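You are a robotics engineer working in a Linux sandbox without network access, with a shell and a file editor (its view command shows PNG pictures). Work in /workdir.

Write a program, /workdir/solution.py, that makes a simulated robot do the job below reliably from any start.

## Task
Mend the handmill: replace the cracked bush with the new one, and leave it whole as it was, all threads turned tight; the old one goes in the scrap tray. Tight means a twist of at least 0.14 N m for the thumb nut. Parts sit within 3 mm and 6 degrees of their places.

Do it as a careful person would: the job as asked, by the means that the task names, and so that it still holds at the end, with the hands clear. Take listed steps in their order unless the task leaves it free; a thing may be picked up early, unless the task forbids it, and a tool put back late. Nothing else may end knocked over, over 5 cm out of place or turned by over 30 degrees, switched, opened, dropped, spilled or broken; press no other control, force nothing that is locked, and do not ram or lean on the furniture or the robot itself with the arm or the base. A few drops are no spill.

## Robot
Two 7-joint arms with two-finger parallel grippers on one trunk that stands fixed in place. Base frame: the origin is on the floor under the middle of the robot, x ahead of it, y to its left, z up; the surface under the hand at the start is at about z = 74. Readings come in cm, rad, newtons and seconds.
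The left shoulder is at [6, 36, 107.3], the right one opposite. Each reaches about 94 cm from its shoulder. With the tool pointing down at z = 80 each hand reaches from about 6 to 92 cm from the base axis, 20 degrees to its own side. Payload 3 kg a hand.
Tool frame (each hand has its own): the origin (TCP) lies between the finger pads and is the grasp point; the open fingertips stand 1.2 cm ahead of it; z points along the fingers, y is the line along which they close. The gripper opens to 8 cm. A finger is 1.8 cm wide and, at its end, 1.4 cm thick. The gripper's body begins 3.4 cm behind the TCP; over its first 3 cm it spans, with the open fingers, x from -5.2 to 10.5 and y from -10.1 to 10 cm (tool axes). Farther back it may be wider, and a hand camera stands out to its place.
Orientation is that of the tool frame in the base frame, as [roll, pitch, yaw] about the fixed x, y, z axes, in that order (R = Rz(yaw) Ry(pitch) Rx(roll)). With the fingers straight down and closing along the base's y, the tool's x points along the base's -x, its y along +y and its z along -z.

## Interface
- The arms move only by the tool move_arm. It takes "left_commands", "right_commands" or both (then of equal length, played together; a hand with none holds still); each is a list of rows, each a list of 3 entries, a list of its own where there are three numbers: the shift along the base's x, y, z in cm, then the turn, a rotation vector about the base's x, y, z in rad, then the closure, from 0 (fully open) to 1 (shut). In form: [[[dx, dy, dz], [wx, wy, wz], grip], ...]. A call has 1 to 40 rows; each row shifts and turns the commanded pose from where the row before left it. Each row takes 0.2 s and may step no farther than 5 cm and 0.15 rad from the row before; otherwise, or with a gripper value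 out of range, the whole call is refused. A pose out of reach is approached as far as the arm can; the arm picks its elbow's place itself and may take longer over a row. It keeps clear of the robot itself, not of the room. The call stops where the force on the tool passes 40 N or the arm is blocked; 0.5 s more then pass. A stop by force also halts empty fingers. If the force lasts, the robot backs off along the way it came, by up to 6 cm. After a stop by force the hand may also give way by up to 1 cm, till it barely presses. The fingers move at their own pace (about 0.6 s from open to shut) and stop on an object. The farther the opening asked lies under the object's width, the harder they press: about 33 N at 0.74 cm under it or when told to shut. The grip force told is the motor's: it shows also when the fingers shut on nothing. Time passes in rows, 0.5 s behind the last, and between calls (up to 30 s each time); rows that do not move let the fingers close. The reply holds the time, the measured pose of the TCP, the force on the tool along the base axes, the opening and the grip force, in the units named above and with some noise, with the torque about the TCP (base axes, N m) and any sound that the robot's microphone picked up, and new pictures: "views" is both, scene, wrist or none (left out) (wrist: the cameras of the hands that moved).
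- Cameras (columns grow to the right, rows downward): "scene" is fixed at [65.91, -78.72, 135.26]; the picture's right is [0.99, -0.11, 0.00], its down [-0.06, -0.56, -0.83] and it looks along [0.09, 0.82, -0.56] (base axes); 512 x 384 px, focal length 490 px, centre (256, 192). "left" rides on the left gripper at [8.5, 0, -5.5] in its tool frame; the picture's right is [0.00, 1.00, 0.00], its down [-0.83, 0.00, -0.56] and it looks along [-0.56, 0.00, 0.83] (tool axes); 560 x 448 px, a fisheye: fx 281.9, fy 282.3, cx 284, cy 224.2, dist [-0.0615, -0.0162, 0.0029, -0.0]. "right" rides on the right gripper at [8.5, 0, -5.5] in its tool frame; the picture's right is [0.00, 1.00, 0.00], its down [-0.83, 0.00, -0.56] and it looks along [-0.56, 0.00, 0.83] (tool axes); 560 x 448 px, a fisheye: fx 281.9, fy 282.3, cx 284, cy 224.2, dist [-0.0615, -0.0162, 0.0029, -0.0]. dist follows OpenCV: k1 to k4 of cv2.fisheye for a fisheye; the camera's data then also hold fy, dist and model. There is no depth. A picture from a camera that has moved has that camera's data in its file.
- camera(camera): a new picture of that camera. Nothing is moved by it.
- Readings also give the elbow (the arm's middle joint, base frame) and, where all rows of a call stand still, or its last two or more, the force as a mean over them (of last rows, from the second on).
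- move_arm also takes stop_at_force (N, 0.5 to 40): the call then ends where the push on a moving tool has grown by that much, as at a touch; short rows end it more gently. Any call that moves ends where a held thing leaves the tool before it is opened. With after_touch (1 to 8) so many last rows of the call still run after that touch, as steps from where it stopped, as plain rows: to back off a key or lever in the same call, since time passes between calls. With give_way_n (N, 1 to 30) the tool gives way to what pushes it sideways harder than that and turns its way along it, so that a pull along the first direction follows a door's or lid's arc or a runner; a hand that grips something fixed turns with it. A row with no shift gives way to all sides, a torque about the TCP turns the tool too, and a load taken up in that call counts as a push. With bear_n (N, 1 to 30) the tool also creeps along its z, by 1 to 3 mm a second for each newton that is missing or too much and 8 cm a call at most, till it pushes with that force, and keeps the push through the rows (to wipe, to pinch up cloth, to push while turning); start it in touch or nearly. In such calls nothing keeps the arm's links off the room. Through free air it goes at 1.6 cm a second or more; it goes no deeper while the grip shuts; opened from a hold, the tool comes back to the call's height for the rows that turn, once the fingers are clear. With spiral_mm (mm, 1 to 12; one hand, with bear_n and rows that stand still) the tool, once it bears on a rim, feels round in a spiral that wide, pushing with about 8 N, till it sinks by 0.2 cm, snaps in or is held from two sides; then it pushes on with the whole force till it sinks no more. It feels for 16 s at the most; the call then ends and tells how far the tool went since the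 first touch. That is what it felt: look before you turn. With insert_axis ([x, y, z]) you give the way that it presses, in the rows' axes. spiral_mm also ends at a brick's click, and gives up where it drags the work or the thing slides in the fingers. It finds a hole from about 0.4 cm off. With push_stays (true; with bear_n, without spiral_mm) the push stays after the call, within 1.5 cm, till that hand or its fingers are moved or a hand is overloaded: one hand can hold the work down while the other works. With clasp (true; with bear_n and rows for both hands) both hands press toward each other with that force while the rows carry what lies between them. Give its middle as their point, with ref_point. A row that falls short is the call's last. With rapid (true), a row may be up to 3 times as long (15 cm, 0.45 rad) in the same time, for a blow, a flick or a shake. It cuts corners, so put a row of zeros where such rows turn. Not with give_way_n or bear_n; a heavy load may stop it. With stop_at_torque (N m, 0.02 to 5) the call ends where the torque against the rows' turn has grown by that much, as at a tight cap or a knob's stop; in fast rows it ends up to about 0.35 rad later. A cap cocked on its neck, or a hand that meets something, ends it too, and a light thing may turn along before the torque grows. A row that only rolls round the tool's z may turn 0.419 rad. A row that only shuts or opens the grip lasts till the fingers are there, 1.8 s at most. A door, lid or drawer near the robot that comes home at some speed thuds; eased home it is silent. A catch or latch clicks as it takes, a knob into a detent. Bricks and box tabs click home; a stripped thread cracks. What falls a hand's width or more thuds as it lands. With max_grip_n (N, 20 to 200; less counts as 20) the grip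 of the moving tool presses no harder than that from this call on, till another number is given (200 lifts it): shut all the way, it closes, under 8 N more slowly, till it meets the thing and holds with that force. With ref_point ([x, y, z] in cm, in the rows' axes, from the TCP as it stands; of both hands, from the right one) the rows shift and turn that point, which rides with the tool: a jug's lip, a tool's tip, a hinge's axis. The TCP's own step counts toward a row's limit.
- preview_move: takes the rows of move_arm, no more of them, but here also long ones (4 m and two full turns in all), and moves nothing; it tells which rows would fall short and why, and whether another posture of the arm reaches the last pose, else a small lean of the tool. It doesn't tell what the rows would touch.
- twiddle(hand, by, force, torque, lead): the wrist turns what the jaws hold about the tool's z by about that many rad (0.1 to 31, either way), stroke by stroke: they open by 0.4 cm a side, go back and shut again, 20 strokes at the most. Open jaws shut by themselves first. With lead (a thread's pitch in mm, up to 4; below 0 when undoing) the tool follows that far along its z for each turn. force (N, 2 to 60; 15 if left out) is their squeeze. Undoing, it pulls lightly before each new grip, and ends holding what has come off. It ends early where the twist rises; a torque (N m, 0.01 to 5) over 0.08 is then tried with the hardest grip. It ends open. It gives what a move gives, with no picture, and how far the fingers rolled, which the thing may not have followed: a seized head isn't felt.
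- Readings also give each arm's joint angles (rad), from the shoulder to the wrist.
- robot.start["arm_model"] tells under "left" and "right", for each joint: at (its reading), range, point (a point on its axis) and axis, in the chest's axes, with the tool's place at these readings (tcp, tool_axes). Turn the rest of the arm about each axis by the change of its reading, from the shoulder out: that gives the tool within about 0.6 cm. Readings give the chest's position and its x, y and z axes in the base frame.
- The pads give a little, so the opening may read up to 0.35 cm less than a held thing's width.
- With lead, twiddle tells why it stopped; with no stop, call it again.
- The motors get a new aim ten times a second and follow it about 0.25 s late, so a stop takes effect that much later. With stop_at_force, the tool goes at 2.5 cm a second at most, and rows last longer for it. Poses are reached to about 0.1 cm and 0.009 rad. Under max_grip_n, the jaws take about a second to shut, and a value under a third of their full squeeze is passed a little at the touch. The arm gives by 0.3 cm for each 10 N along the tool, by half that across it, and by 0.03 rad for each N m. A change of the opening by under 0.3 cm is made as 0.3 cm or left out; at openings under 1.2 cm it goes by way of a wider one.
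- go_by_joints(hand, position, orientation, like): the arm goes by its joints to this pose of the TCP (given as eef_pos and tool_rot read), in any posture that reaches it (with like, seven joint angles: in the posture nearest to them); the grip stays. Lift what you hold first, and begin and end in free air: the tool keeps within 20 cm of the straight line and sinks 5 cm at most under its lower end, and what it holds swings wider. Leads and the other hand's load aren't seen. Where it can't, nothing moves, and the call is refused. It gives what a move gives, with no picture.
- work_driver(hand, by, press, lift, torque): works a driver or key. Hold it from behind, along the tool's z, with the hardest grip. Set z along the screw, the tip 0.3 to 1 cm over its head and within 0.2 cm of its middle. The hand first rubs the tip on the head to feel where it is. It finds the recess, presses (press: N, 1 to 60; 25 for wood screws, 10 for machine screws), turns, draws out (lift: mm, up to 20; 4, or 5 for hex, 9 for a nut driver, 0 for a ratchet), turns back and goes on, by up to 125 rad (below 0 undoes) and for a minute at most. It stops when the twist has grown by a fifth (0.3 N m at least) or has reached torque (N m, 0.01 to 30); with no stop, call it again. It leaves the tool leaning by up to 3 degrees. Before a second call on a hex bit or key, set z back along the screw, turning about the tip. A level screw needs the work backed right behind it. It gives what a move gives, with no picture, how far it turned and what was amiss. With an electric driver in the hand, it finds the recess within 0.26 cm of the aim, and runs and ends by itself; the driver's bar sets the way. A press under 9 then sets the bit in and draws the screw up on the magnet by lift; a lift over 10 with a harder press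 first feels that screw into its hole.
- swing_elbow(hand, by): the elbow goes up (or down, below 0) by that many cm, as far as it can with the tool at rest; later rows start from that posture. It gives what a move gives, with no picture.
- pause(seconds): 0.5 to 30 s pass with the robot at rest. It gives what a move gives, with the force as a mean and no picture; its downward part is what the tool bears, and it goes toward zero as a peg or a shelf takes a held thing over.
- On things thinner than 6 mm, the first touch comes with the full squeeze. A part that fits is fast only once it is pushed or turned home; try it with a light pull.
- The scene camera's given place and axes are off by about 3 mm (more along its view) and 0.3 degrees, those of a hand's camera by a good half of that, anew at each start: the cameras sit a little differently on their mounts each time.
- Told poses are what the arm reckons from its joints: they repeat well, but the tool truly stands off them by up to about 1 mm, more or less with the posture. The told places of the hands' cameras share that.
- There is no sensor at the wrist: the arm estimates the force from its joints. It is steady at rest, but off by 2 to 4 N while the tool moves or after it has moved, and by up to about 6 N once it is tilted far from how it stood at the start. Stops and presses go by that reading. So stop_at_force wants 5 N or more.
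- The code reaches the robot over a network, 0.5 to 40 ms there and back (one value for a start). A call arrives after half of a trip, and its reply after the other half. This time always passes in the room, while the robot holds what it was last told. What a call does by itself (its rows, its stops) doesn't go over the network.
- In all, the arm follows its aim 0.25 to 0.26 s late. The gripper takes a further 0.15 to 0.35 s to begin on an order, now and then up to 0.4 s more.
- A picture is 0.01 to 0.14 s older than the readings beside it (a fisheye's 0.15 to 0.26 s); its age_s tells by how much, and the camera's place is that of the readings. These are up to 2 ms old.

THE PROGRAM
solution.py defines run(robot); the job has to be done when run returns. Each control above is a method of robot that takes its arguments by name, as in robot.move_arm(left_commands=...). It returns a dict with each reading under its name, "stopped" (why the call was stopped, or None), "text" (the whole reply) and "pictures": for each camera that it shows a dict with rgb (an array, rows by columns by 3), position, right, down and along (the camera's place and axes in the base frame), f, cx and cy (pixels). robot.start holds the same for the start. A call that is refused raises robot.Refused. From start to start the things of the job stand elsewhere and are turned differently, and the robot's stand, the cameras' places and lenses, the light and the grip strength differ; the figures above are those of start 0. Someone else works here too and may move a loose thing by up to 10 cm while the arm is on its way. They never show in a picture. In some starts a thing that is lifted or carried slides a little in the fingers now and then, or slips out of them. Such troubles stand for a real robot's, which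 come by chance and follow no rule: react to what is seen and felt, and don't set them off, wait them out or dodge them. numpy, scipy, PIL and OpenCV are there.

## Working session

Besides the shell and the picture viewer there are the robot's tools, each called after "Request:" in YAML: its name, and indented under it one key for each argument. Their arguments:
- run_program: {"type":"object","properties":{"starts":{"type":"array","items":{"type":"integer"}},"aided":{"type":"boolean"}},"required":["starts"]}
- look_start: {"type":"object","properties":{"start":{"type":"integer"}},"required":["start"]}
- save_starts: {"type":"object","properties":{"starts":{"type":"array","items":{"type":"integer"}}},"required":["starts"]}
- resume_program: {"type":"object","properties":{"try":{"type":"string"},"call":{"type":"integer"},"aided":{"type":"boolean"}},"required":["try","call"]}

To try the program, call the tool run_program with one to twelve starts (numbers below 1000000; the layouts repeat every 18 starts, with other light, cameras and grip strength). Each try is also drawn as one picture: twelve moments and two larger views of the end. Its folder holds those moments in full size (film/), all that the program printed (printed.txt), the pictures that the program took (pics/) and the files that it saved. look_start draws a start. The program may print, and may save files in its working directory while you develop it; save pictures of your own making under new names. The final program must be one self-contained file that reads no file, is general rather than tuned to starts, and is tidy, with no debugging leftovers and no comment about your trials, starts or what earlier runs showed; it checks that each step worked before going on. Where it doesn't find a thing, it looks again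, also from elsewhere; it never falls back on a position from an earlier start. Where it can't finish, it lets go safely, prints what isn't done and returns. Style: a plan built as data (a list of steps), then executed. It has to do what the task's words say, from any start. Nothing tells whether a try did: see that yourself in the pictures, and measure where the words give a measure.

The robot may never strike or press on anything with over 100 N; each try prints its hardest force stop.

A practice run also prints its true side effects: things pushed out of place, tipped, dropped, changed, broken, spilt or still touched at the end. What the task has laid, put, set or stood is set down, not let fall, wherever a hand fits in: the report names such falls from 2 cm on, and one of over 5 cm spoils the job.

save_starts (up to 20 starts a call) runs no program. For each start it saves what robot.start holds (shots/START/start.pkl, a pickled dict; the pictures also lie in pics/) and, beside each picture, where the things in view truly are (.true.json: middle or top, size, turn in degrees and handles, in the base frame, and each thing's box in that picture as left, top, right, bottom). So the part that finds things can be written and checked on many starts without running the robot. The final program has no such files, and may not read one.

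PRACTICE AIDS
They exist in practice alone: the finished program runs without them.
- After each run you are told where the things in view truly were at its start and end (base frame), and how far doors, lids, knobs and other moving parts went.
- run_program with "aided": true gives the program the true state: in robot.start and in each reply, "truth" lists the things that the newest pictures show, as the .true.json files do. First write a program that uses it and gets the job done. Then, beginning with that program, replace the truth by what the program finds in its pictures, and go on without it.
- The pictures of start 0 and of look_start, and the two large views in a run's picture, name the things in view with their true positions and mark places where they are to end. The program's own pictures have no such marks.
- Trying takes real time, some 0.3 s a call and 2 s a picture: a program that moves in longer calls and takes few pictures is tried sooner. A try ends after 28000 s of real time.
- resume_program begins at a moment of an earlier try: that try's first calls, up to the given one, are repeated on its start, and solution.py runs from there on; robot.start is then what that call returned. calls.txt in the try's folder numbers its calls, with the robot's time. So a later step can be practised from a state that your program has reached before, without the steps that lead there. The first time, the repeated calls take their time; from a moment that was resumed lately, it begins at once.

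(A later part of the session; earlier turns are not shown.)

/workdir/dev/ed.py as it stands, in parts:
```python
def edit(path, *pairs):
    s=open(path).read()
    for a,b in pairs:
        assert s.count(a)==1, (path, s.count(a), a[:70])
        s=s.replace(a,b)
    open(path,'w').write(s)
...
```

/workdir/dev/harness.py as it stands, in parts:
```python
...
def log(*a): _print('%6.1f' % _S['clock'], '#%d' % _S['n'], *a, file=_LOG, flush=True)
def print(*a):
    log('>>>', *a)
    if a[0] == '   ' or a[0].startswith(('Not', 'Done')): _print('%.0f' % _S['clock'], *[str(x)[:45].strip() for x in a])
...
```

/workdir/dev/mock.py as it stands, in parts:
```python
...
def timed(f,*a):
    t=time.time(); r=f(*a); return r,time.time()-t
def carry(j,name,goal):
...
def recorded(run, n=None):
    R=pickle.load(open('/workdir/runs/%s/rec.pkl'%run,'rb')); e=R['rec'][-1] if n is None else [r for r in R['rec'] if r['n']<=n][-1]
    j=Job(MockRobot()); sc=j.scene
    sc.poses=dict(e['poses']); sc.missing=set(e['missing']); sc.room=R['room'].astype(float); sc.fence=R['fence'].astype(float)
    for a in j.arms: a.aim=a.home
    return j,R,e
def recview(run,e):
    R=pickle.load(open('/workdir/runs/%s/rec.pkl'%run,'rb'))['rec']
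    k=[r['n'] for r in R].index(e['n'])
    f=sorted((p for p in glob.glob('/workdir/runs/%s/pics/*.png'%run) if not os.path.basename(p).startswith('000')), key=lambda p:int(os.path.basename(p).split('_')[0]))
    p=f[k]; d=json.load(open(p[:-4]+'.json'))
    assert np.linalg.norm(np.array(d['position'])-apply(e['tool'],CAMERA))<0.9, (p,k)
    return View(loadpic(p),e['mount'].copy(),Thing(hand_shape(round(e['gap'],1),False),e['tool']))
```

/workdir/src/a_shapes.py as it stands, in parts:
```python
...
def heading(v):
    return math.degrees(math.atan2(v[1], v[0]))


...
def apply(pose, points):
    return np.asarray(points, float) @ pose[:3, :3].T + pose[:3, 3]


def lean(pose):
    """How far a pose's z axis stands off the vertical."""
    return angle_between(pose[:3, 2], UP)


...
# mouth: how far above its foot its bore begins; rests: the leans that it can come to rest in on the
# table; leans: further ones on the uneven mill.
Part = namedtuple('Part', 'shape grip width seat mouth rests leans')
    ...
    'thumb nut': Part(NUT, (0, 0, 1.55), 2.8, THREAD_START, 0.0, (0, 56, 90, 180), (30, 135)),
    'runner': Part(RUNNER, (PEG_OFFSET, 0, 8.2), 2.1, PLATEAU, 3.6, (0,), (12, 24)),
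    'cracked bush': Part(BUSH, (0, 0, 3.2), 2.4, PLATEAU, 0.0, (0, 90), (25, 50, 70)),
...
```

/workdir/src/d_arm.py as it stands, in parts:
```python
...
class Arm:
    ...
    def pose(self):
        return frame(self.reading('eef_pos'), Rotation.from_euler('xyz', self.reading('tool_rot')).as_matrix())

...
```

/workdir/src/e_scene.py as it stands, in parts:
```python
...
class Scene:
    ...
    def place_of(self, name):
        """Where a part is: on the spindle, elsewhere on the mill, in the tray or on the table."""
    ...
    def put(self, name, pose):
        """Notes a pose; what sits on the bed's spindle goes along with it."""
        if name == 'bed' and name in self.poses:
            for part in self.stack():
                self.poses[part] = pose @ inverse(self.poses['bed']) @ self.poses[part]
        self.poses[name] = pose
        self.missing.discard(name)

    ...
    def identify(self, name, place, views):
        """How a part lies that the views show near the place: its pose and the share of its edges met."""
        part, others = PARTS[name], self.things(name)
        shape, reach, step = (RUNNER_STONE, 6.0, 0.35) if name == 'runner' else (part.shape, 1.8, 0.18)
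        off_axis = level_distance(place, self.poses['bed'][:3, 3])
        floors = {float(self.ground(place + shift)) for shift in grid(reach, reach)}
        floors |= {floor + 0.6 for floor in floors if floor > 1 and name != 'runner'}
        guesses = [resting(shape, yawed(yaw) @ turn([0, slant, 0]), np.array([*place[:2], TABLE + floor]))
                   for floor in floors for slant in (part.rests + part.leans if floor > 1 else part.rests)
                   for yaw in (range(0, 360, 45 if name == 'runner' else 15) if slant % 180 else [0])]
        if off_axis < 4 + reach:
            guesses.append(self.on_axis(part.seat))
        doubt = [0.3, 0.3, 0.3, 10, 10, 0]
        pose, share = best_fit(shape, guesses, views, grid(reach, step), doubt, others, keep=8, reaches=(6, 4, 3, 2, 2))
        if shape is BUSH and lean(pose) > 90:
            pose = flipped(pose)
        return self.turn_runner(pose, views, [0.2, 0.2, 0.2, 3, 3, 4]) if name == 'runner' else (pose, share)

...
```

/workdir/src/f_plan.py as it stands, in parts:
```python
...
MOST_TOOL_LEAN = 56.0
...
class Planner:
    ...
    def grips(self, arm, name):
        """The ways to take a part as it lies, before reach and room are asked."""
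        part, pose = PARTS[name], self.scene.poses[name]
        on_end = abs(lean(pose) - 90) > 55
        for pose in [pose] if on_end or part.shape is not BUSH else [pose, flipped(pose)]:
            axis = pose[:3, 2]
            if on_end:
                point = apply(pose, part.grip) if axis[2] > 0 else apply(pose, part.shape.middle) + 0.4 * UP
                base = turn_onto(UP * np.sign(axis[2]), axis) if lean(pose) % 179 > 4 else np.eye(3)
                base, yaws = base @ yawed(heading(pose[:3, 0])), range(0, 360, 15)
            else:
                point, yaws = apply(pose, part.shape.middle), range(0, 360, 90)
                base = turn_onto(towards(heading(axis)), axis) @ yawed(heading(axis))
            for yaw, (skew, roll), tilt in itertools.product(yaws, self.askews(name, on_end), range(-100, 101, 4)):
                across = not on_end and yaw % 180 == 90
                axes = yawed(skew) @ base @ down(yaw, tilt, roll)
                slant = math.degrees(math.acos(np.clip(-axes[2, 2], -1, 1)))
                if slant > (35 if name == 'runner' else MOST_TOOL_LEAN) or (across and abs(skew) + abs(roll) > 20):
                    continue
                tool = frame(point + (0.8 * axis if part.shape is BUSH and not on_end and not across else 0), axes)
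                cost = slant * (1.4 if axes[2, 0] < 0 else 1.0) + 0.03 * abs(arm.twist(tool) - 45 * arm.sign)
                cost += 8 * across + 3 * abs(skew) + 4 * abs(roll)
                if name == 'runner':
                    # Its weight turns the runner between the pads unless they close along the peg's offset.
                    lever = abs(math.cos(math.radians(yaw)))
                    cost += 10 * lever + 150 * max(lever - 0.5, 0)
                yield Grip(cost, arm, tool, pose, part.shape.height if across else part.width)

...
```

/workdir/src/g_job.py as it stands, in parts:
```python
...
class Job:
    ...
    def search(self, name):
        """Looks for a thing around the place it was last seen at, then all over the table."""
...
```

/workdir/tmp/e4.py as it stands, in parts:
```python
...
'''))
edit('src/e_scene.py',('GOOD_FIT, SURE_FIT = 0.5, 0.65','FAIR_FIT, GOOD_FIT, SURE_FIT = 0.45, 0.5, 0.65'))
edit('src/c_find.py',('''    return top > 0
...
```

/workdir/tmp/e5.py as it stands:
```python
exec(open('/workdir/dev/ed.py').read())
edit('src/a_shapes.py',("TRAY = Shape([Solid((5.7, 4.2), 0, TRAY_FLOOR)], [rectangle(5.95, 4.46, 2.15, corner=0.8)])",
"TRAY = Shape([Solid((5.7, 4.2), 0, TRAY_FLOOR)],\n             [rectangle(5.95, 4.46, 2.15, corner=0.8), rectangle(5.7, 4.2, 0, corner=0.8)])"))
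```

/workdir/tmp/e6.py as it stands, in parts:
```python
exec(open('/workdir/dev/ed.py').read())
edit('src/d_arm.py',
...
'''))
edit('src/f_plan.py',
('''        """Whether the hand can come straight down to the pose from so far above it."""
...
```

Request:
run_program:
  starts: [317,320,321,322,323,324,325,326,327,328,329,330]
  aided: true

```text
start 317: the program ran to its end; ended at 806 s after 325 calls; force stops 0; side effects: none; picture: runs/021_start317/film.png
truly, at the start (base frame, cm): bed stone middle [74.6, -5.8, 79.6], turned -79.0 degrees; new bush middle [60.1, -25.6, 75.8], turned 116.0 degrees; runner stone middle [74.6, -5.8, 84.5], turned 71.0 degrees; thumb nut middle [74.6, -5.8, 84.9], turned -79.0 degrees; cracked bush middle [74.6, -5.8, 80.8], turned -79.0 degrees; scrap tray top [79.2, 15.3, 74.4], turned -115.0 degrees; scrap tray middle [79.2, 15.3, 75.1], turned -115.0 degrees
truly, at the end (base frame, cm): bed stone middle [74.6, -5.8, 79.6], turned -80.0 degrees; new bush middle [74.6, -5.8, 80.8], turned 125.0 degrees; runner stone middle [74.6, -5.8, 84.5], turned 70.0 degrees; thumb nut middle [74.6, -5.8, 84.9], turned 110.0 degrees; cracked bush middle [79.3, 15.2, 76.2], turned -85.0 degrees; scrap tray top [79.2, 15.3, 74.4], turned -115.0 degrees
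192  the thumb nut slipped out of the fingers
242  the thumb nut slipped out of the fingers
318  the thumb nut slipped out of the fingers
574  the thumb nut slipped out of the fingers
806 Done: the handmill is mended.

start 320: the program ran to its end; ended at 741 s after 309 calls; force stops 0; side effects: none; picture: runs/021_start320/film.png
truly, at the start (base frame, cm): bed stone middle [75.9, -8.8, 79.6], turned -76.0 degrees; new bush middle [85.8, -30.1, 75.8], turned 127.0 degrees; runner stone middle [75.9, -8.8, 84.5], turned 74.0 degrees; thumb nut middle [75.9, -8.8, 84.9], turned -76.0 degrees; cracked bush middle [75.9, -8.8, 80.8], turned -76.0 degrees; scrap tray top [69.3, 19.9, 74.4], turned -106.0 degrees; scrap tray middle [69.3, 19.9, 75.1], turned -106.0 degrees
truly, at the end (base frame, cm): bed stone middle [75.9, -8.8, 79.6], turned -76.0 degrees; new bush middle [75.9, -8.8, 80.8], turned 123.0 degrees; runner stone middle [75.9, -8.7, 84.5], turned 74.0 degrees; thumb nut middle [75.9, -8.8, 84.9], turned 9.0 degrees; cracked bush middle [69.0, 17.9, 76.2], turned 100.0 degrees; scrap tray top [69.3, 19.9, 74.4], turned -106.0 degrees
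194  the thumb nut slipped out of the fingers
239  the thumb nut slipped out of the fingers
312  the thumb nut slipped out of the fingers
386  the runner slipped out of the fingers
741 Done: the handmill is mended.

start 321: the program ran to its end; ended at 1784 s after 582 calls; force stops 0; side effects: none; picture: runs/021_start321/film.png
truly, at the start (base frame, cm): bed stone middle [82.9, -12.2, 79.6], turned -123.0 degrees; new bush middle [60.0, -13.4, 75.8], turned 45.0 degrees; runner stone middle [82.9, -12.2, 84.5], turned 27.0 degrees; thumb nut middle [82.9, -12.2, 84.9], turned -123.0 degrees; cracked bush middle [82.9, -12.2, 80.8], turned -123.0 degrees; scrap tray top [71.8, 14.1, 74.4], turned -85.0 degrees; scrap tray middle [71.8, 14.1, 75.1], turned -85.0 degrees
truly, at the end (base frame, cm): bed stone middle [82.9, -12.3, 79.6], turned -123.0 degrees; new bush middle [60.0, -13.4, 75.8], turned 45.0 degrees; runner stone middle [69.6, -33.6, 76.2], turned -56.0 degrees; thumb nut middle [64.7, -26.0, 75.0], turned -38.0 degrees; cracked bush middle [82.9, -12.3, 80.8], turned -123.0 degrees; scrap tray top [71.8, 14.1, 74.4], turned -85.0 degrees
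291  the runner slipped out of the fingers
498  the runner is nowhere to be seen
714  the runner is nowhere to be seen
923  the runner is nowhere to be seen
1135  the runner is nowhere to be seen
1345  the runner is nowhere to be seen
1566  the runner is nowhere to be seen
1774  the runner is nowhere to be seen
1784 Not done: lift off the runner; put the cracked bush in

start 322: the program ran to its end; ended at 2024 s after 550 calls; force stops 0; side effects: quern nut on the floor; picture: runs/021_start322/film.png
truly, at the start (base frame, cm): bed stone middle [76.4, -4.0, 79.6], turned -74.0 degrees; new bush middle [91.6, -25.6, 75.8], turned -179.0 degrees; runner stone middle [76.4, -4.0, 84.5], turned 76.0 degrees; thumb nut middle [76.4, -4.0, 84.9], turned -74.0 degrees; cracked bush middle [76.4, -4.0, 80.8], turned -74.0 degrees; scrap tray top [64.8, 16.1, 74.4], turned -127.0 degrees; scrap tray middle [64.8, 16.1, 75.1], turned -127.0 degrees
truly, at the end (base frame, cm): bed stone middle [76.4, -3.9, 79.6], turned -74.0 degrees; new bush middle [91.6, -25.6, 75.8], turned -179.0 degrees; runner stone middle [58.1, -22.9, 79.4], turned 103.0 degrees; cracked bush middle [76.4, -3.9, 80.8], turned -74.0 degrees; scrap tray top [64.8, 16.1, 74.4], turned -127.0 degrees
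189  the thumb nut slipped out of the fingers
441  no hand can take the thumb nut
734  the thumb nut is not where it was
895  the thumb nut is not where it was
1223  the thumb nut is not where it was
1482  the thumb nut is nowhere to be seen
1766  the thumb nut is not where it was
2013  the thumb nut is nowhere to be seen
2024 Not done: lay the thumb nut aside; lift off the runner;

start 323: the program ran to its end; ended at 758 s after 304 calls; force stops 0; side effects: none; picture: runs/021_start323/film.png
truly, at the start (base frame, cm): bed stone middle [68.4, -20.6, 79.6], turned -84.0 degrees; new bush middle [57.4, -36.8, 75.8], turned -178.0 degrees; runner stone middle [68.4, -20.6, 84.5], turned 66.0 degrees; thumb nut middle [68.4, -20.6, 84.9], turned -84.0 degrees; cracked bush middle [68.4, -20.6, 80.8], turned -84.0 degrees; scrap tray top [77.5, 7.8, 74.4], turned -94.0 degrees; scrap tray middle [77.5, 7.8, 75.1], turned -94.0 degrees
truly, at the end (base frame, cm): bed stone middle [68.5, -20.7, 79.6], turned -85.0 degrees; new bush middle [68.4, -20.7, 80.8], turned -164.0 degrees; runner stone middle [68.5, -20.7, 84.5], turned 65.0 degrees; thumb nut middle [68.5, -20.7, 84.9], turned -102.0 degrees; cracked bush middle [77.6, 7.8, 75.6], turned -89.0 degrees; scrap tray top [77.6, 7.9, 74.4], turned -94.0 degrees
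193  the thumb nut slipped out of the fingers
243  the thumb nut slipped out of the fingers
294  the thumb nut slipped out of the fingers
427  the cracked bush slipped out of the fingers
758 Done: the handmill is mended.

start 324: the program ran to its end; ended at 1870 s after 473 calls; force stops 0; side effects: none; picture: runs/021_start324/film.png
truly, at the start (base frame, cm): bed stone middle [78.9, -14.6, 79.6], turned -36.0 degrees; new bush middle [72.4, -31.6, 75.8], turned 96.0 degrees; runner stone middle [78.9, -14.6, 84.5], turned 114.0 degrees; thumb nut middle [78.9, -14.6, 84.9], turned -36.0 degrees; cracked bush middle [78.9, -14.6, 80.8], turned -36.0 degrees; scrap tray top [89.0, 16.6, 74.4], turned -59.0 degrees
truly, at the end (base frame, cm): bed stone middle [78.8, -14.6, 79.6], turned -36.0 degrees; new bush middle [72.4, -31.6, 75.8], turned 96.0 degrees; runner stone middle [78.8, -14.6, 84.5], turned 114.0 degrees; thumb nut middle [49.0, 21.0, 75.5], turned 38.0 degrees; cracked bush middle [78.8, -14.6, 80.8], turned -36.0 degrees; scrap tray top [89.0, 16.6, 74.4], turned -59.0 degrees
194  the thumb nut slipped out of the fingers
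426  the thumb nut is nowhere to be seen
669  the thumb nut is nowhere to be seen
909  the thumb nut is nowhere to be seen
1160  the thumb nut is nowhere to be seen
1415  the thumb nut is nowhere to be seen
1655  the thumb nut is nowhere to be seen
1864  the thumb nut is nowhere to be seen
1870 Not done: lay the thumb nut aside; lift off the runner;

start 325: the program ran to its end; ended at 1793 s after 633 calls; force stops 0; side effects: none; picture: runs/021_start325/film.png
truly, at the start (base frame, cm): bed stone middle [81.0, -11.9, 79.6], turned -88.0 degrees; new bush middle [58.2, -12.2, 75.8], turned 137.0 degrees; runner stone middle [81.0, -11.8, 84.5], turned 62.0 degrees; thumb nut middle [81.0, -11.9, 84.9], turned -88.0 degrees; cracked bush middle [81.0, -11.9, 80.8], turned -88.0 degrees; scrap tray top [70.2, 7.1, 74.4], turned -92.0 degrees; scrap tray middle [70.2, 7.1, 75.1], turned -92.0 degrees
truly, at the end (base frame, cm): bed stone middle [80.9, -11.8, 79.6], turned -88.0 degrees; new bush middle [58.2, -12.2, 75.8], turned 137.0 degrees; runner stone middle [76.5, -24.5, 81.6], turned 92.0 degrees; thumb nut middle [62.2, -35.0, 75.0], turned 8.0 degrees; cracked bush middle [80.9, -11.8, 80.8], turned -88.0 degrees; scrap tray top [70.2, 7.1, 74.4], turned -92.0 degrees
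195  the thumb nut slipped out of the fingers
241  the thumb nut slipped out of the fingers
288  the thumb nut slipped out of the fingers
394  the runner slipped out of the fingers
594  the runner is nowhere to be seen
791  the runner is nowhere to be seen
990  the runner is nowhere to be seen
1192  the runner is nowhere to be seen
1391  the runner is nowhere to be seen
1587  the runner is nowhere to be seen
1781  the runner is nowhere to be seen
1793 Not done: lift off the runner; put the cracked bush in

start 326: the program ran to its end; ended at 828 s after 335 calls; force stops 0; side effects: none; picture: runs/021_start326/film.png
truly, at the start (base frame, cm): bed stone middle [70.1, -18.6, 79.6], turned -118.0 degrees; new bush middle [88.5, -11.3, 75.8], turned -85.0 degrees; runner stone middle [70.1, -18.6, 84.5], turned 32.0 degrees; thumb nut middle [70.1, -18.6, 84.9], turned -118.0 degrees; cracked bush middle [70.1, -18.6, 80.8], turned -118.0 degrees; scrap tray top [67.6, 9.2, 74.4], turned -83.0 degrees; scrap tray middle [67.6, 9.2, 75.1], turned -83.0 degrees
truly, at the end (base frame, cm): bed stone middle [70.1, -18.9, 79.6], turned -118.0 degrees; new bush middle [70.0, -18.8, 80.8], turned 95.0 degrees; runner stone middle [70.2, -18.9, 84.5], turned 31.0 degrees; thumb nut middle [70.1, -18.9, 84.9], turned -61.0 degrees; cracked bush middle [67.1, 9.2, 76.2], turned -73.0 degrees; scrap tray top [67.6, 9.2, 74.4], turned -83.0 degrees
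203  the thumb nut slipped out of the fingers
256  the thumb nut slipped out of the fingers
364  the cracked bush slipped out of the fingers
559  the thumb nut is not where it was
603  the thumb nut slipped out of the fingers
828 Done: the handmill is mended.

start 327: the program ran to its end; ended at 630 s after 252 calls; force stops 0; side effects: none; picture: runs/021_start327/film.png
truly, at the start (base frame, cm): bed stone middle [80.0, -6.7, 79.6], turned -37.0 degrees; new bush middle [79.9, -29.2, 75.8], turned 115.0 degrees; runner stone middle [80.0, -6.7, 84.5], turned 113.0 degrees; thumb nut middle [80.0, -6.7, 84.9], turned -37.0 degrees; cracked bush middle [80.0, -6.7, 80.8], turned -37.0 degrees; scrap tray top [86.1, 17.4, 74.4], turned -70.0 degrees; scrap tray middle [86.1, 17.4, 75.1], turned -70.0 degrees
truly, at the end (base frame, cm): bed stone middle [80.0, -6.7, 79.6], turned -37.0 degrees; runner stone middle [80.0, -6.7, 84.5], turned 112.0 degrees; thumb nut middle [80.0, -6.7, 84.9], turned -97.0 degrees; cracked bush middle [86.3, 17.4, 76.2], turned -21.0 degrees; scrap tray top [86.1, 17.4, 74.4], turned -70.0 degrees
306  the new bush slipped out of the fingers
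630 Done: the handmill is mended.

start 328: the program ran to its end; ended at 745 s after 295 calls; force stops 0; side effects: none; picture: runs/021_start328/film.png
truly, at the start (base frame, cm): bed stone middle [75.2, -1.4, 79.6], turned -123.0 degrees; new bush middle [74.5, -21.4, 75.8], turned -21.0 degrees; runner stone middle [75.2, -1.4, 84.5], turned 27.0 degrees; thumb nut middle [75.2, -1.4, 84.9], turned -123.0 degrees; cracked bush middle [75.2, -1.4, 80.8], turned -123.0 degrees; scrap tray top [72.9, 23.0, 74.4], turned -124.0 degrees; scrap tray middle [72.9, 23.0, 75.1], turned -124.0 degrees
truly, at the end (base frame, cm): bed stone middle [75.2, -1.4, 79.6], turned -123.0 degrees; new bush middle [75.1, -1.4, 80.8], turned -9.0 degrees; runner stone middle [75.2, -1.4, 84.5], turned 27.0 degrees; thumb nut middle [75.2, -1.4, 84.9], turned -21.0 degrees; cracked bush middle [73.0, 22.8, 76.2], turned -105.0 degrees; scrap tray top [72.9, 23.0, 74.4], turned -124.0 degrees
191  the thumb nut slipped out of the fingers
241  the thumb nut slipped out of the fingers
288  the thumb nut slipped out of the fingers
745 Done: the handmill is mended.

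start 329: the program ran to its end; ended at 699 s after 265 calls; force stops 0; side effects: none; picture: runs/021_start329/film.png
truly, at the start (base frame, cm): bed stone middle [64.3, 5.2, 79.6], turned -96.0 degrees; new bush middle [80.7, 4.9, 75.8], turned 137.0 degrees; runner stone middle [64.3, 5.2, 84.5], turned 54.0 degrees; thumb nut middle [64.3, 5.2, 84.9], turned -96.0 degrees; cracked bush middle [64.3, 5.2, 80.8], turned -96.0 degrees; scrap tray top [78.0, 24.3, 74.4], turned -78.0 degrees; scrap tray middle [78.0, 24.3, 75.1], turned -78.0 degrees
truly, at the end (base frame, cm): bed stone middle [64.3, 5.2, 79.6], turned -96.0 degrees; new bush middle [64.3, 5.2, 80.8], turned 130.0 degrees; runner stone middle [64.4, 5.2, 84.5], turned 53.0 degrees; thumb nut middle [64.3, 5.2, 84.9], turned -18.0 degrees; cracked bush middle [77.9, 24.3, 76.2], turned -52.0 degrees; scrap tray top [78.0, 24.3, 74.4], turned -78.0 degrees
227  the runner slipped out of the fingers
430  the thumb nut slipped out of the fingers
699 Done: the handmill is mended.

start 330: the program ran to its end; ended at 784 s after 325 calls; force stops 0; side effects: none; picture: runs/021_start330/film.png
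truly, at the start (base frame, cm): bed stone middle [71.3, -0.1, 79.6], turned -107.0 degrees; new bush middle [74.1, -19.0, 75.8], turned -119.0 degrees; runner stone middle [71.3, -0.1, 84.5], turned 43.0 degrees; thumb nut middle [71.3, -0.1, 84.9], turned -107.0 degrees; cracked bush middle [71.3, -0.1, 80.8], turned -107.0 degrees; scrap tray top [68.9, 23.5, 74.4], turned -61.0 degrees; scrap tray middle [68.9, 23.5, 75.1], turned -61.0 degrees
truly, at the end (base frame, cm): bed stone middle [71.1, -0.1, 79.6], turned -107.0 degrees; new bush middle [71.1, -0.1, 80.8], turned -146.0 degrees; runner stone middle [71.2, 0.0, 84.5], turned 42.0 degrees; thumb nut middle [71.1, -0.1, 84.9], turned -32.0 degrees; cracked bush middle [68.8, 23.5, 76.2], turned -78.0 degrees; scrap tray top [68.9, 23.5, 74.4], turned -61.0 degrees
193  the thumb nut slipped out of the fingers
241  the thumb nut slipped out of the fingers
295  the thumb nut slipped out of the fingers
484  the new bush slipped out of the fingers
784 Done: the handmill is mended.
```

```bash
cd /workdir; for s in 321 322 324 325; do echo == $s; grep -h "INJECTED" runs/021_start$s/log.txt; done; grep -v "     mv" runs/021_start324/log.txt | awk '$1>190 && $1<430' | grep "spots\|identify" | cut -c1-200; python3 - <<'E'
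import cv2,numpy as np
ims=[cv2.imread('/workdir/runs/021_start%d/film.png'%s)[600:1000] for s in (321,324,325)]
cv2.imwrite('/workdir/tmp/f.png',np.vstack(ims))
E
```

```text
== 321
 290.9 #75 INJECTED drop runner [ 78.48 -23.67  84.03] off axis 12.1
== 322
 189.2 #41 INJECTED drop thumb nut [71.77 -7.24 85.45] off axis 5.6
== 324
 194.2 #41 INJECTED drop thumb nut [73.76 -7.62 89.99] off axis 8.7
== 325
 194.9 #42 INJECTED drop thumb nut [ 79.28 -17.1   85.44] off axis 5.6
 240.7 #64 INJECTED drop thumb nut [ 79.2  -16.64  85.78] off axis 5.2
 287.8 #86 INJECTED drop thumb nut [ 74.64 -30.89  78.15] off axis 20.2
 393.5 #148 INJECTED drop runner [ 79.31 -27.64  82.83] off axis 16.0
 208.5 #46 spots thumb nut [[90.0, 20.0, 76.0], [76.0, -4.0, 76.0], [90.0, -12.0, 76.0], [84.0, -5.0, 76.0], [70.0, -24.0, 76.0]] (1.0s)
 228.2 #51 spots thumb nut [[93.0, 15.0, 76.0], [85.0, -7.0, 76.0], [90.0, 23.0, 76.0], [85.0, 22.0, 76.0], [114.0, -42.0, 76.0], [100.0, 29.0, 76.0]] (1.1s)
 228.2 #51 identify thumb nut at [90.5 23.  75.5] q0.38 est [89.4  22.51 75.35] lean 88.2 yaw -120 | err [40.4   1.51 -0.15] tilt 90 yaw 38.0 (2.1s)
 228.2 #51 identify thumb nut at [93.  15.  75.9] q0.40 est [94.72 14.24 75.51] lean 87.9 yaw -165 | err [45.72 -6.76  0.01] tilt 90 yaw 38.0 (2.1s)
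 252.7 #56 spots thumb nut [[92.0, 15.0, 76.0], [86.0, -8.0, 76.0], [80.0, -8.0, 80.0], [94.0, -12.0, 76.0], [78.0, -5.0, 76.0], [91.0, 8.0, 76.0], [82.0, -5.0, 76.0], [67.0, -18.0, 76.0]] (1.1s)
 252.7 #56 identify thumb nut at [77.5 -5.  75.5] q0.50 est [77.66 -6.36 75.14] lean 48.6 yaw -90 | err [ 28.66 -27.36  -0.36] tilt 90 yaw 38.0 (4.4s)
 268.9 #60 spots thumb nut [[92.0, 18.0, 76.0], [88.0, -18.0, 76.0], [78.0, -27.0, 76.0], [87.0, -8.0, 76.0]] (1.1s)
 268.9 #60 identify thumb nut at [87.  -7.5 75.5] q0.40 est [86.92 -9.1  75.35] lean 55.0 yaw 15 | err [ 37.92 -30.1   -0.15] tilt 90 yaw 38.0 
 285.6 #64 spots thumb nut [[72.0, -24.0, 76.0], [90.0, 15.0, 76.0], [76.0, -6.0, 76.0], [78.0, -9.0, 80.0], [69.0, -14.0, 76.0], [120.0, 12.0, 76.0], [64.0, -18.0, 76.0], [96.0, 18.0, 76.0]] (1.1s)
 285.6 #64 identify thumb nut at [76.5 -5.5 75.5] q0.37 est [77.94 -6.77 79.51] lean 57.6 yaw 75 | err [ 28.94 -27.77   4.01] tilt 90 yaw 38.0 (4.8s)
 311.1 #71 spots thumb nut [[79.0, -5.0, 76.0]] (1.0s)
 322.8 #75 spots thumb nut [[91.0, 9.0, 76.0], [82.0, 10.0, 76.0], [92.0, 15.0, 76.0], [87.0, -9.0, 76.0], [78.0, -5.0, 76.0], [86.0, -25.0, 76.0]] (1.1s)
 322.8 #75 identify thumb nut at [78.  -5.  75.5] q0.67 est [77.43 -6.37 75.24] lean 51.5 yaw -75 | err [ 28.43 -27.37  -0.26] tilt 90 yaw 38.0 (4.5s)
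 346.0 #81 spots thumb nut [[86.0, -8.0, 76.0], [78.0, -5.0, 76.0], [93.0, 16.0, 76.0], [82.0, 14.0, 76.0], [90.0, 9.0, 76.0]] (1.1s)
 363.7 #85 spots thumb nut [[90.0, 18.0, 76.0], [120.0, -36.0, 76.0], [91.0, 9.0, 76.0], [89.0, -16.0, 76.0], [76.0, -30.0, 76.0], [87.0, -10.0, 76.0]] (1.2s)
 363.7 #85 identify thumb nut at [87.  -9.5 75.5] q0.34 est [ 86.25 -10.88  80.47] lean 58.8 yaw 15 | err [ 37.25 -31.88   4.97] tilt 90 yaw 38.0 (4.5s)
 390.6 #91 spots thumb nut [[90.0, 12.0, 76.0], [119.0, 40.0, 76.0], [92.0, 22.0, 76.0], [80.0, 16.0, 76.0], [86.0, -6.0, 76.0], [85.0, 23.0, 76.0], [118.0, -48.0, 76.0]] (1.0s)
 390.6 #91 identify thumb nut at [93.  16.  75.9] q0.44 est [93.99 15.07 75.49] lean 87.1 yaw 30 | err [44.99 -5.93 -0.01] tilt 90 yaw 38.0 (1.8s)
 390.6 #91 identify thumb nut at [90.5 11.5 75.9] q0.35 est [88.6  10.89 75.39] lean 92.3 yaw -150 | err [ 39.6  -10.11  -0.11] tilt 90 yaw 38.0 (1.8s)
 409.2 #95 spots thumb nut [[84.0, -8.0, 76.0], [92.0, 22.0, 76.0], [83.0, 14.0, 76.0], [121.0, 42.0, 76.0], [90.0, 8.0, 76.0]] (1.0s)
 409.2 #95 identify thumb nut at [83.  14.  75.5] q0.29 est [84.47 13.79 75.29] lean 94.1 yaw -151 | err [35.47 -7.21 -0.21] tilt 90 yaw 38.0 (1.9s)
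 426.2 #100 spots thumb nut [] (1.1s)
```

View /workdir/tmp/f.png

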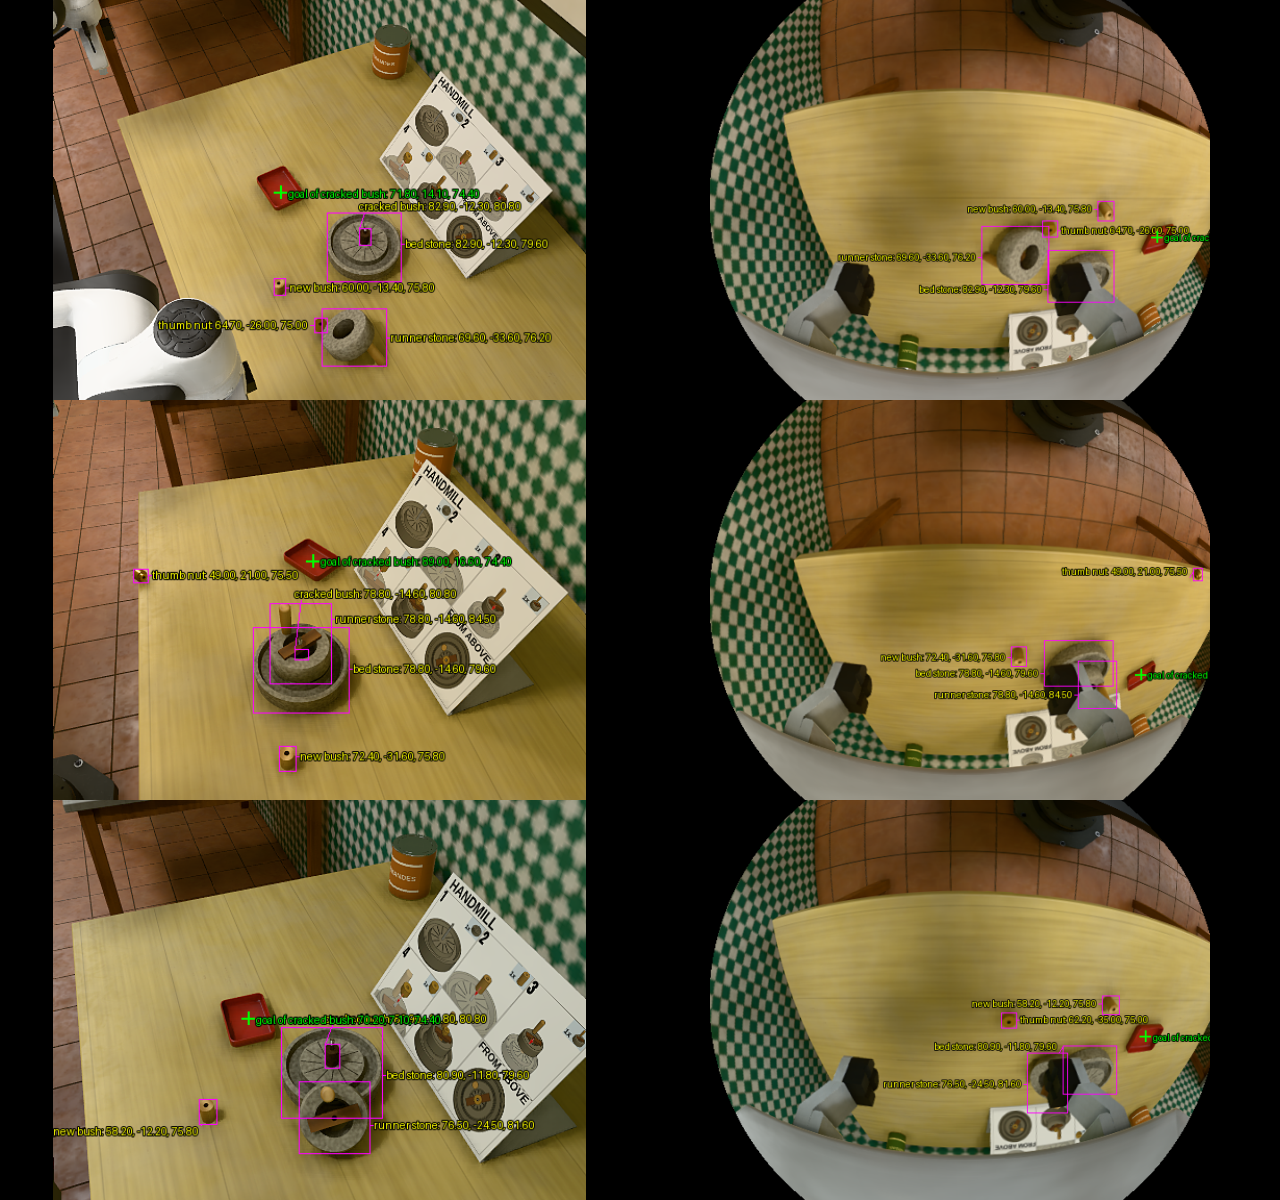

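```bash
cd /workdir && grep -v "     mv" runs/021_start325/log.txt | awk '$1>392 && $1<470' | grep "spots\|identify" | cut -c1-200; cat > tmp/e7.py <<'E'
exec(open('/workdir/dev/ed.py').read())
edit('src/e_scene.py',("for floor in floors for slant in (part.rests + part.leans if floor > 1 else part.rests)","for floor in floors for slant in part.rests + part.leans * (max(floors) > 1)"))
edit('src/a_shapes.py',("(0,), (12, 24)),","(0,), (11, 22, 33)),"),("leans: further ones on the uneven mill.","leans: further ones on or against the mill."))
E
python3 tmp/e7.py; cat > tmp/c7.py <<'E'
exec(open('/workdir/dev/mock.py').read())
import re
for run,t0,t1 in (('021_start325',392,600),('020_start320',459,525)):
  for l in open('runs/%s/log.txt'%run):
    m=re.search(r'([\d.]+) #(\d+) identify runner at \[(.*?)\] q([\d.]+)',l)
    if not m or not t0<float(m[1])<t1: continue
    n=int(m[2]); place=np.array([float(x) for x in m[3].split()])
    j,R,e=recorded(run,n); sc=j.scene
    views=[recview(run,e) for e in R['rec'] if e['n']<=n and e['n']>n-6][-2:]
    (pose,q),dt=timed(sc.identify,'runner',place,views); t=e['truth'].get('runner stone')
    print(run,n,place,m[4],'-> %.2f lean %.0f yaw %.0f'%(q,lean(pose),heading(pose[:3,0])),apply(pose,[0,0,5.45]),t and (t['centre'],t['tilt'],t['yaw']),'%.1fs'%dt)
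E
OMP_NUM_THREADS=1 python3 tmp/c7.py
```

```text
 403.9 #153 spots runner [[76.0, -23.0, 79.0], [70.0, 11.0, 79.0], [74.0, 2.0, 79.0], [66.0, -36.0, 79.0]] (1.0s)
 417.5 #157 spots runner [[76.0, -23.0, 79.0], [68.0, 10.0, 79.0], [88.0, -20.0, 79.0], [64.0, -36.0, 79.0], [63.0, -32.0, 79.0], [72.0, -5.0, 79.0], [74.0, 2.0, 79.0]] (1.1s)
 417.5 #157 identify runner at [ 76.  -23.   78.8] q0.33 est [ 75.69 -23.66  85.31] lean 25.2 yaw 73 | err [-0.81  0.84  3.71] tilt 40 yaw 92.0 (1.5s)
 431.9 #161 spots runner [[76.0, -22.0, 79.0], [69.0, 10.0, 79.0], [77.0, -14.0, 79.0], [88.0, -20.0, 79.0], [78.0, -30.0, 79.0]] (1.1s)
 431.9 #161 identify runner at [ 66.  -35.5  78.8] q0.15 est [ 62.49 -36.67  79.43] lean 1.6 yaw 114 | err [-14.01 -12.17  -2.17] tilt 40 yaw 92.0 
 443.4 #165 spots runner [[76.0, -22.0, 79.0], [80.0, -12.0, 79.0], [72.0, 10.0, 79.0], [115.0, 32.0, 79.0], [78.0, -30.0, 79.0], [74.0, 2.0, 79.0], [82.0, -2.0, 79.0]] (1.0s)
 443.4 #165 identify runner at [ 78.5 -30.5  78.8] q0.28 est [ 77.94 -25.61  79.58] lean 3.6 yaw 121 | err [ 1.44 -1.11 -2.02] tilt 40 yaw 92.0 
 443.4 #165 identify runner at [ 76.  -22.5  78.8] q0.38 est [ 77.08 -22.24  79.58] lean 1.5 yaw 85 | err [ 0.58  2.26 -2.02] tilt 40 yaw 92.0 (1.3s)
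 459.4 #171 spots runner [[79.0, -24.0, 79.0], [74.0, 10.0, 79.0], [74.0, 3.0, 79.0], [81.0, -30.0, 79.0], [82.0, -36.0, 79.0], [72.0, -17.0, 79.0]] (1.1s)
 468.6 #175 spots runner [[76.0, -24.0, 79.0], [68.0, 10.0, 79.0], [82.0, -36.0, 79.0], [72.0, 3.0, 79.0], [69.0, -12.0, 79.0]] 
 468.6 #175 identify runner at [ 76.  -24.5  78.8] q0.29 est [ 76.81 -20.31  84.68] lean 10.8 yaw 7 | err [0.31 4.19 3.08] tilt 40 yaw 92.0 (1.3s)
021_start325 157 [ 76.  -23.   78.8] 0.33 -> 0.49 lean 35 yaw 90 [ 76.41 -24.19  81.48] ([76.5, -24.5, 81.6], 40, 92.0) 3.7s
021_start325 161 [ 66.  -35.5  78.8] 0.15 -> 0.15 lean 2 yaw 114 [ 62.49 -36.67  79.43] ([76.5, -24.5, 81.6], 40, 92.0) 0.6s
021_start325 165 [ 78.5 -30.5  78.8] 0.28 -> 0.28 lean 4 yaw 121 [ 77.94 -25.61  79.58] ([76.5, -24.5, 81.6], 40, 92.0) 0.6s
021_start325 165 [ 76.  -22.5  78.8] 0.38 -> 0.58 lean 36 yaw 89 [ 76.45 -24.32  81.65] ([76.5, -24.5, 81.6], 40, 92.0) 2.8s
021_start325 175 [ 76.  -24.5  78.8] 0.29 -> 0.36 lean 21 yaw -62 [ 76.2  -21.84  81.31] ([76.5, -24.5, 81.6], 40, 92.0) 2.9s
021_start325 179 [73.5 10.  78.8] 0.27 -> 0.27 lean 2 yaw -175 [70.73  7.75 79.42] ([76.5, -24.5, 81.6], 40, 92.0) 0.5s
021_start325 179 [73.5  3.  78.8] 0.27 -> 0.27 lean 7 yaw 180 [70.74  6.87 79.38] ([76.5, -24.5, 81.6], 40, 92.0) 0.5s
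021_start325 183 [73.5  3.  78.8] 0.22 -> 0.22 lean 3 yaw -138 [69.86  7.4  79.59] ([76.5, -24.5, 81.6], 40, 92.0) 0.5s
021_start325 183 [73.5  9.5 78.8] 0.23 -> 0.23 lean 2 yaw -137 [69.77  7.54 79.85] ([76.5, -24.5, 81.6], 40, 92.0) 0.4s
021_start325 193 [ 79.5 -35.5  78.8] 0.18 -> 0.18 lean 3 yaw 91 [ 80.33 -30.06  79.43] ([76.5, -24.5, 81.6], 40, 92.0) 0.4s
021_start325 193 [ 77.  -23.5  78.8] 0.31 -> 0.54 lean 35 yaw 89 [ 76.77 -24.27  81.56] ([76.5, -24.5, 81.6], 40, 92.0) 3.0s
021_start325 197 [72.  11.5 78.8] 0.22 -> 0.22 lean 4 yaw -168 [69.83  6.35 79.56] ([76.5, -24.5, 81.6], 40, 92.0) 0.6s
021_start325 197 [73.5  4.5 78.8] 0.25 -> 0.25 lean 1 yaw 172 [70.45  6.75 79.6 ] ([76.5, -24.5, 81.6], 40, 92.0) 0.6s
021_start325 201 [68.  12.  78.8] 0.25 -> 0.25 lean 4 yaw 174 [69.99  9.15 79.62] ([76.5, -24.5, 81.6], 40, 92.0) 0.6s
021_start325 201 [73.   3.5 78.8] 0.27 -> 0.27 lean 2 yaw 179 [69.78  6.61 79.93] ([76.5, -24.5, 81.6], 40, 92.0) 0.5s
021_start325 212 [ 75.5 -24.   78.8] 0.31 -> 0.35 lean 30 yaw 103 [ 77.09 -24.05  81.51] ([76.5, -24.5, 81.6], 40, 92.0) 3.0s
021_start325 216 [ 85.5 -31.   78.8] 0.23 -> 0.23 lean 2 yaw 151 [ 81.55 -26.99  79.38] ([76.5, -24.5, 81.6], 40, 92.0) 0.4s
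021_start325 216 [ 75.5 -24.   78.8] 0.34 -> 0.40 lean 21 yaw 81 [ 76.75 -23.46  81.17] ([76.5, -24.5, 81.6], 40, 92.0) 2.9s
021_start325 220 [ 71.5 -17.5  78.8] 0.35 -> 0.38 lean 37 yaw 53 [ 75.55 -14.36  81.35] ([76.5, -24.5, 81.6], 40, 92.0) 3.6s
021_start325 220 [ 75.5 -23.5  78.8] 0.34 -> 0.37 lean 22 yaw 141 [ 77.97 -22.67  80.99] ([76.5, -24.5, 81.6], 40, 92.0) 2.8s
020_start320 166 [82.5 -8.  78.8] 0.30 -> 0.34 lean 2 yaw 102 [ 80.7  -10.25  79.42] ([76.3, -7.4, 86.6], 29, 75.0) 3.6s
020_start320 170 [69.5 23.  78.8] 0.26 -> 0.26 lean 5 yaw -155 [68.2  20.07 79.39] ([76.3, -7.4, 86.6], 29, 75.0) 0.5s
020_start320 170 [72.5 18.5 78.8] 0.26 -> 0.26 lean 5 yaw -163 [68.6  19.93 79.46] ([76.3, -7.4, 86.6], 29, 75.0) 0.4s
020_start320 174 [76.  -6.5 79. ] 0.36 -> 0.81 lean 29 yaw 75 [76.35 -7.51 86.63] ([76.3, -7.4, 86.6], 29, 75.0) 3.2s
020_start320 174 [82.5 -7.5 78.8] 0.30 -> 0.35 lean 24 yaw 129 [ 80.73 -12.28  81.06] ([76.3, -7.4, 86.6], 29, 75.0) 4.1s
020_start320 178 [72.38 -7.33 80.5 ] 0.44 -> 0.45 lean 2 yaw 13 [74.83 -7.19 79.4 ] ([76.3, -7.4, 86.6], 29, 75.0) 4.1s
020_start320 178 [79.  -7.5 79. ] 0.80 -> 0.81 lean 29 yaw 74 [76.3  -7.48 86.63] ([76.3, -7.4, 86.6], 29, 75.0) 4.2s
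```

```bash
cd /workdir && cat > tmp/e8.py <<'E'
exec(open('/workdir/dev/ed.py').read())
edit('src/e_scene.py',("range(0, 360, 45 if name == 'runner' else 15)","range(0, 360, 30 if name == 'runner' else 15)"),("[0.2, 0.2, 0.2, 3, 3, 4]","[0.3, 0.3, 0.3, 6, 6, 4]"))
edit('src/a_shapes.py',("(0,), (11, 22, 33)),","(0,), (12, 25, 38)),"))
edit('src/f_plan.py',("slant > (35 if name == 'runner' else MOST_TOOL_LEAN)","slant > (44 if name == 'runner' else MOST_TOOL_LEAN)"))
E
python3 tmp/e8.py; OMP_NUM_THREADS=1 python3 tmp/c7.py | awk '$0~/-> 0.[4-9]/'; cat > tmp/c8.py <<'E'
exec(open('/workdir/dev/mock.py').read())
run='021_start325'
j,R,e=recorded(run,157); sc=j.scene
views=[recview(run,e) for e in R['rec'] if e['n']<=157][-2:]
pose,q=sc.identify('runner',np.array([76,-23,78.8]),views); sc.put('runner',pose); j.arms[1].distrust=0
print(sc.place_of('runner')); carry(j,'runner','table')
E
OMP_NUM_THREADS=1 python3 tmp/c8.py
```

```text
021_start325 157 [ 76.  -23.   78.8] 0.33 -> 0.74 lean 40 yaw 92 [ 76.51 -24.39  81.52] ([76.5, -24.5, 81.6], 40, 92.0) 4.6s
021_start325 165 [ 76.  -22.5  78.8] 0.38 -> 0.79 lean 41 yaw 92 [ 76.55 -24.42  81.58] ([76.5, -24.5, 81.6], 40, 92.0) 4.3s
021_start325 175 [ 76.  -24.5  78.8] 0.29 -> 0.48 lean 35 yaw 89 [ 76.38 -24.04  81.59] ([76.5, -24.5, 81.6], 40, 92.0) 4.0s
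021_start325 193 [ 77.  -23.5  78.8] 0.31 -> 0.78 lean 41 yaw 92 [ 76.57 -24.45  81.61] ([76.5, -24.5, 81.6], 40, 92.0) 4.2s
021_start325 212 [ 75.5 -24.   78.8] 0.31 -> 0.44 lean 27 yaw 97 [ 76.74 -23.82  81.25] ([76.5, -24.5, 81.6], 40, 92.0) 4.8s
020_start320 166 [82.5 -8.  78.8] 0.30 -> 0.45 lean 39 yaw -94 [ 88.72 -11.83  85.7 ] ([76.3, -7.4, 86.6], 29, 75.0) 4.6s
020_start320 174 [76.  -6.5 79. ] 0.36 -> 0.81 lean 29 yaw 75 [76.35 -7.51 86.63] ([76.3, -7.4, 86.6], 29, 75.0) 3.6s
020_start320 178 [72.38 -7.33 80.5 ] 0.44 -> 0.45 lean 2 yaw 13 [74.82 -7.19 79.4 ] ([76.3, -7.4, 86.6], 29, 75.0) 5.7s
020_start320 178 [79.  -7.5 79. ] 0.80 -> 0.80 lean 29 yaw 75 [76.31 -7.48 86.63] ([76.3, -7.4, 86.6], 29, 75.0) 5.8s
table
   runner->table right [ 77.22 -22.35  78.96] yaw 71 slant 2 | end [ 78. -39.] lean 0  yaw -77 slant 42 rows 18 25 top 82  t 0.4+0.4
```

```bash
cd /workdir && cat build.sh && ./build.sh && wc -l solution.py && awk 'length>120 {print FILENAME": "FNR": "length}' src/*.py | head -50
```

```text
#!/bin/bash
# build.sh [dev [scenario files]]
cd /workdir
if [ "$1" = dev ]; then shift; cat src/*.py dev/harness.py "$@" > solution.py; else cat src/*.py > solution.py; fi
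python3 -m py_compile solution.py && wc -l solution.py
1787 solution.py
1787 solution.py
src/f_plan.py: 67: 123
src/g_job.py: 246: 123
src/g_job.py: 573: 122
```

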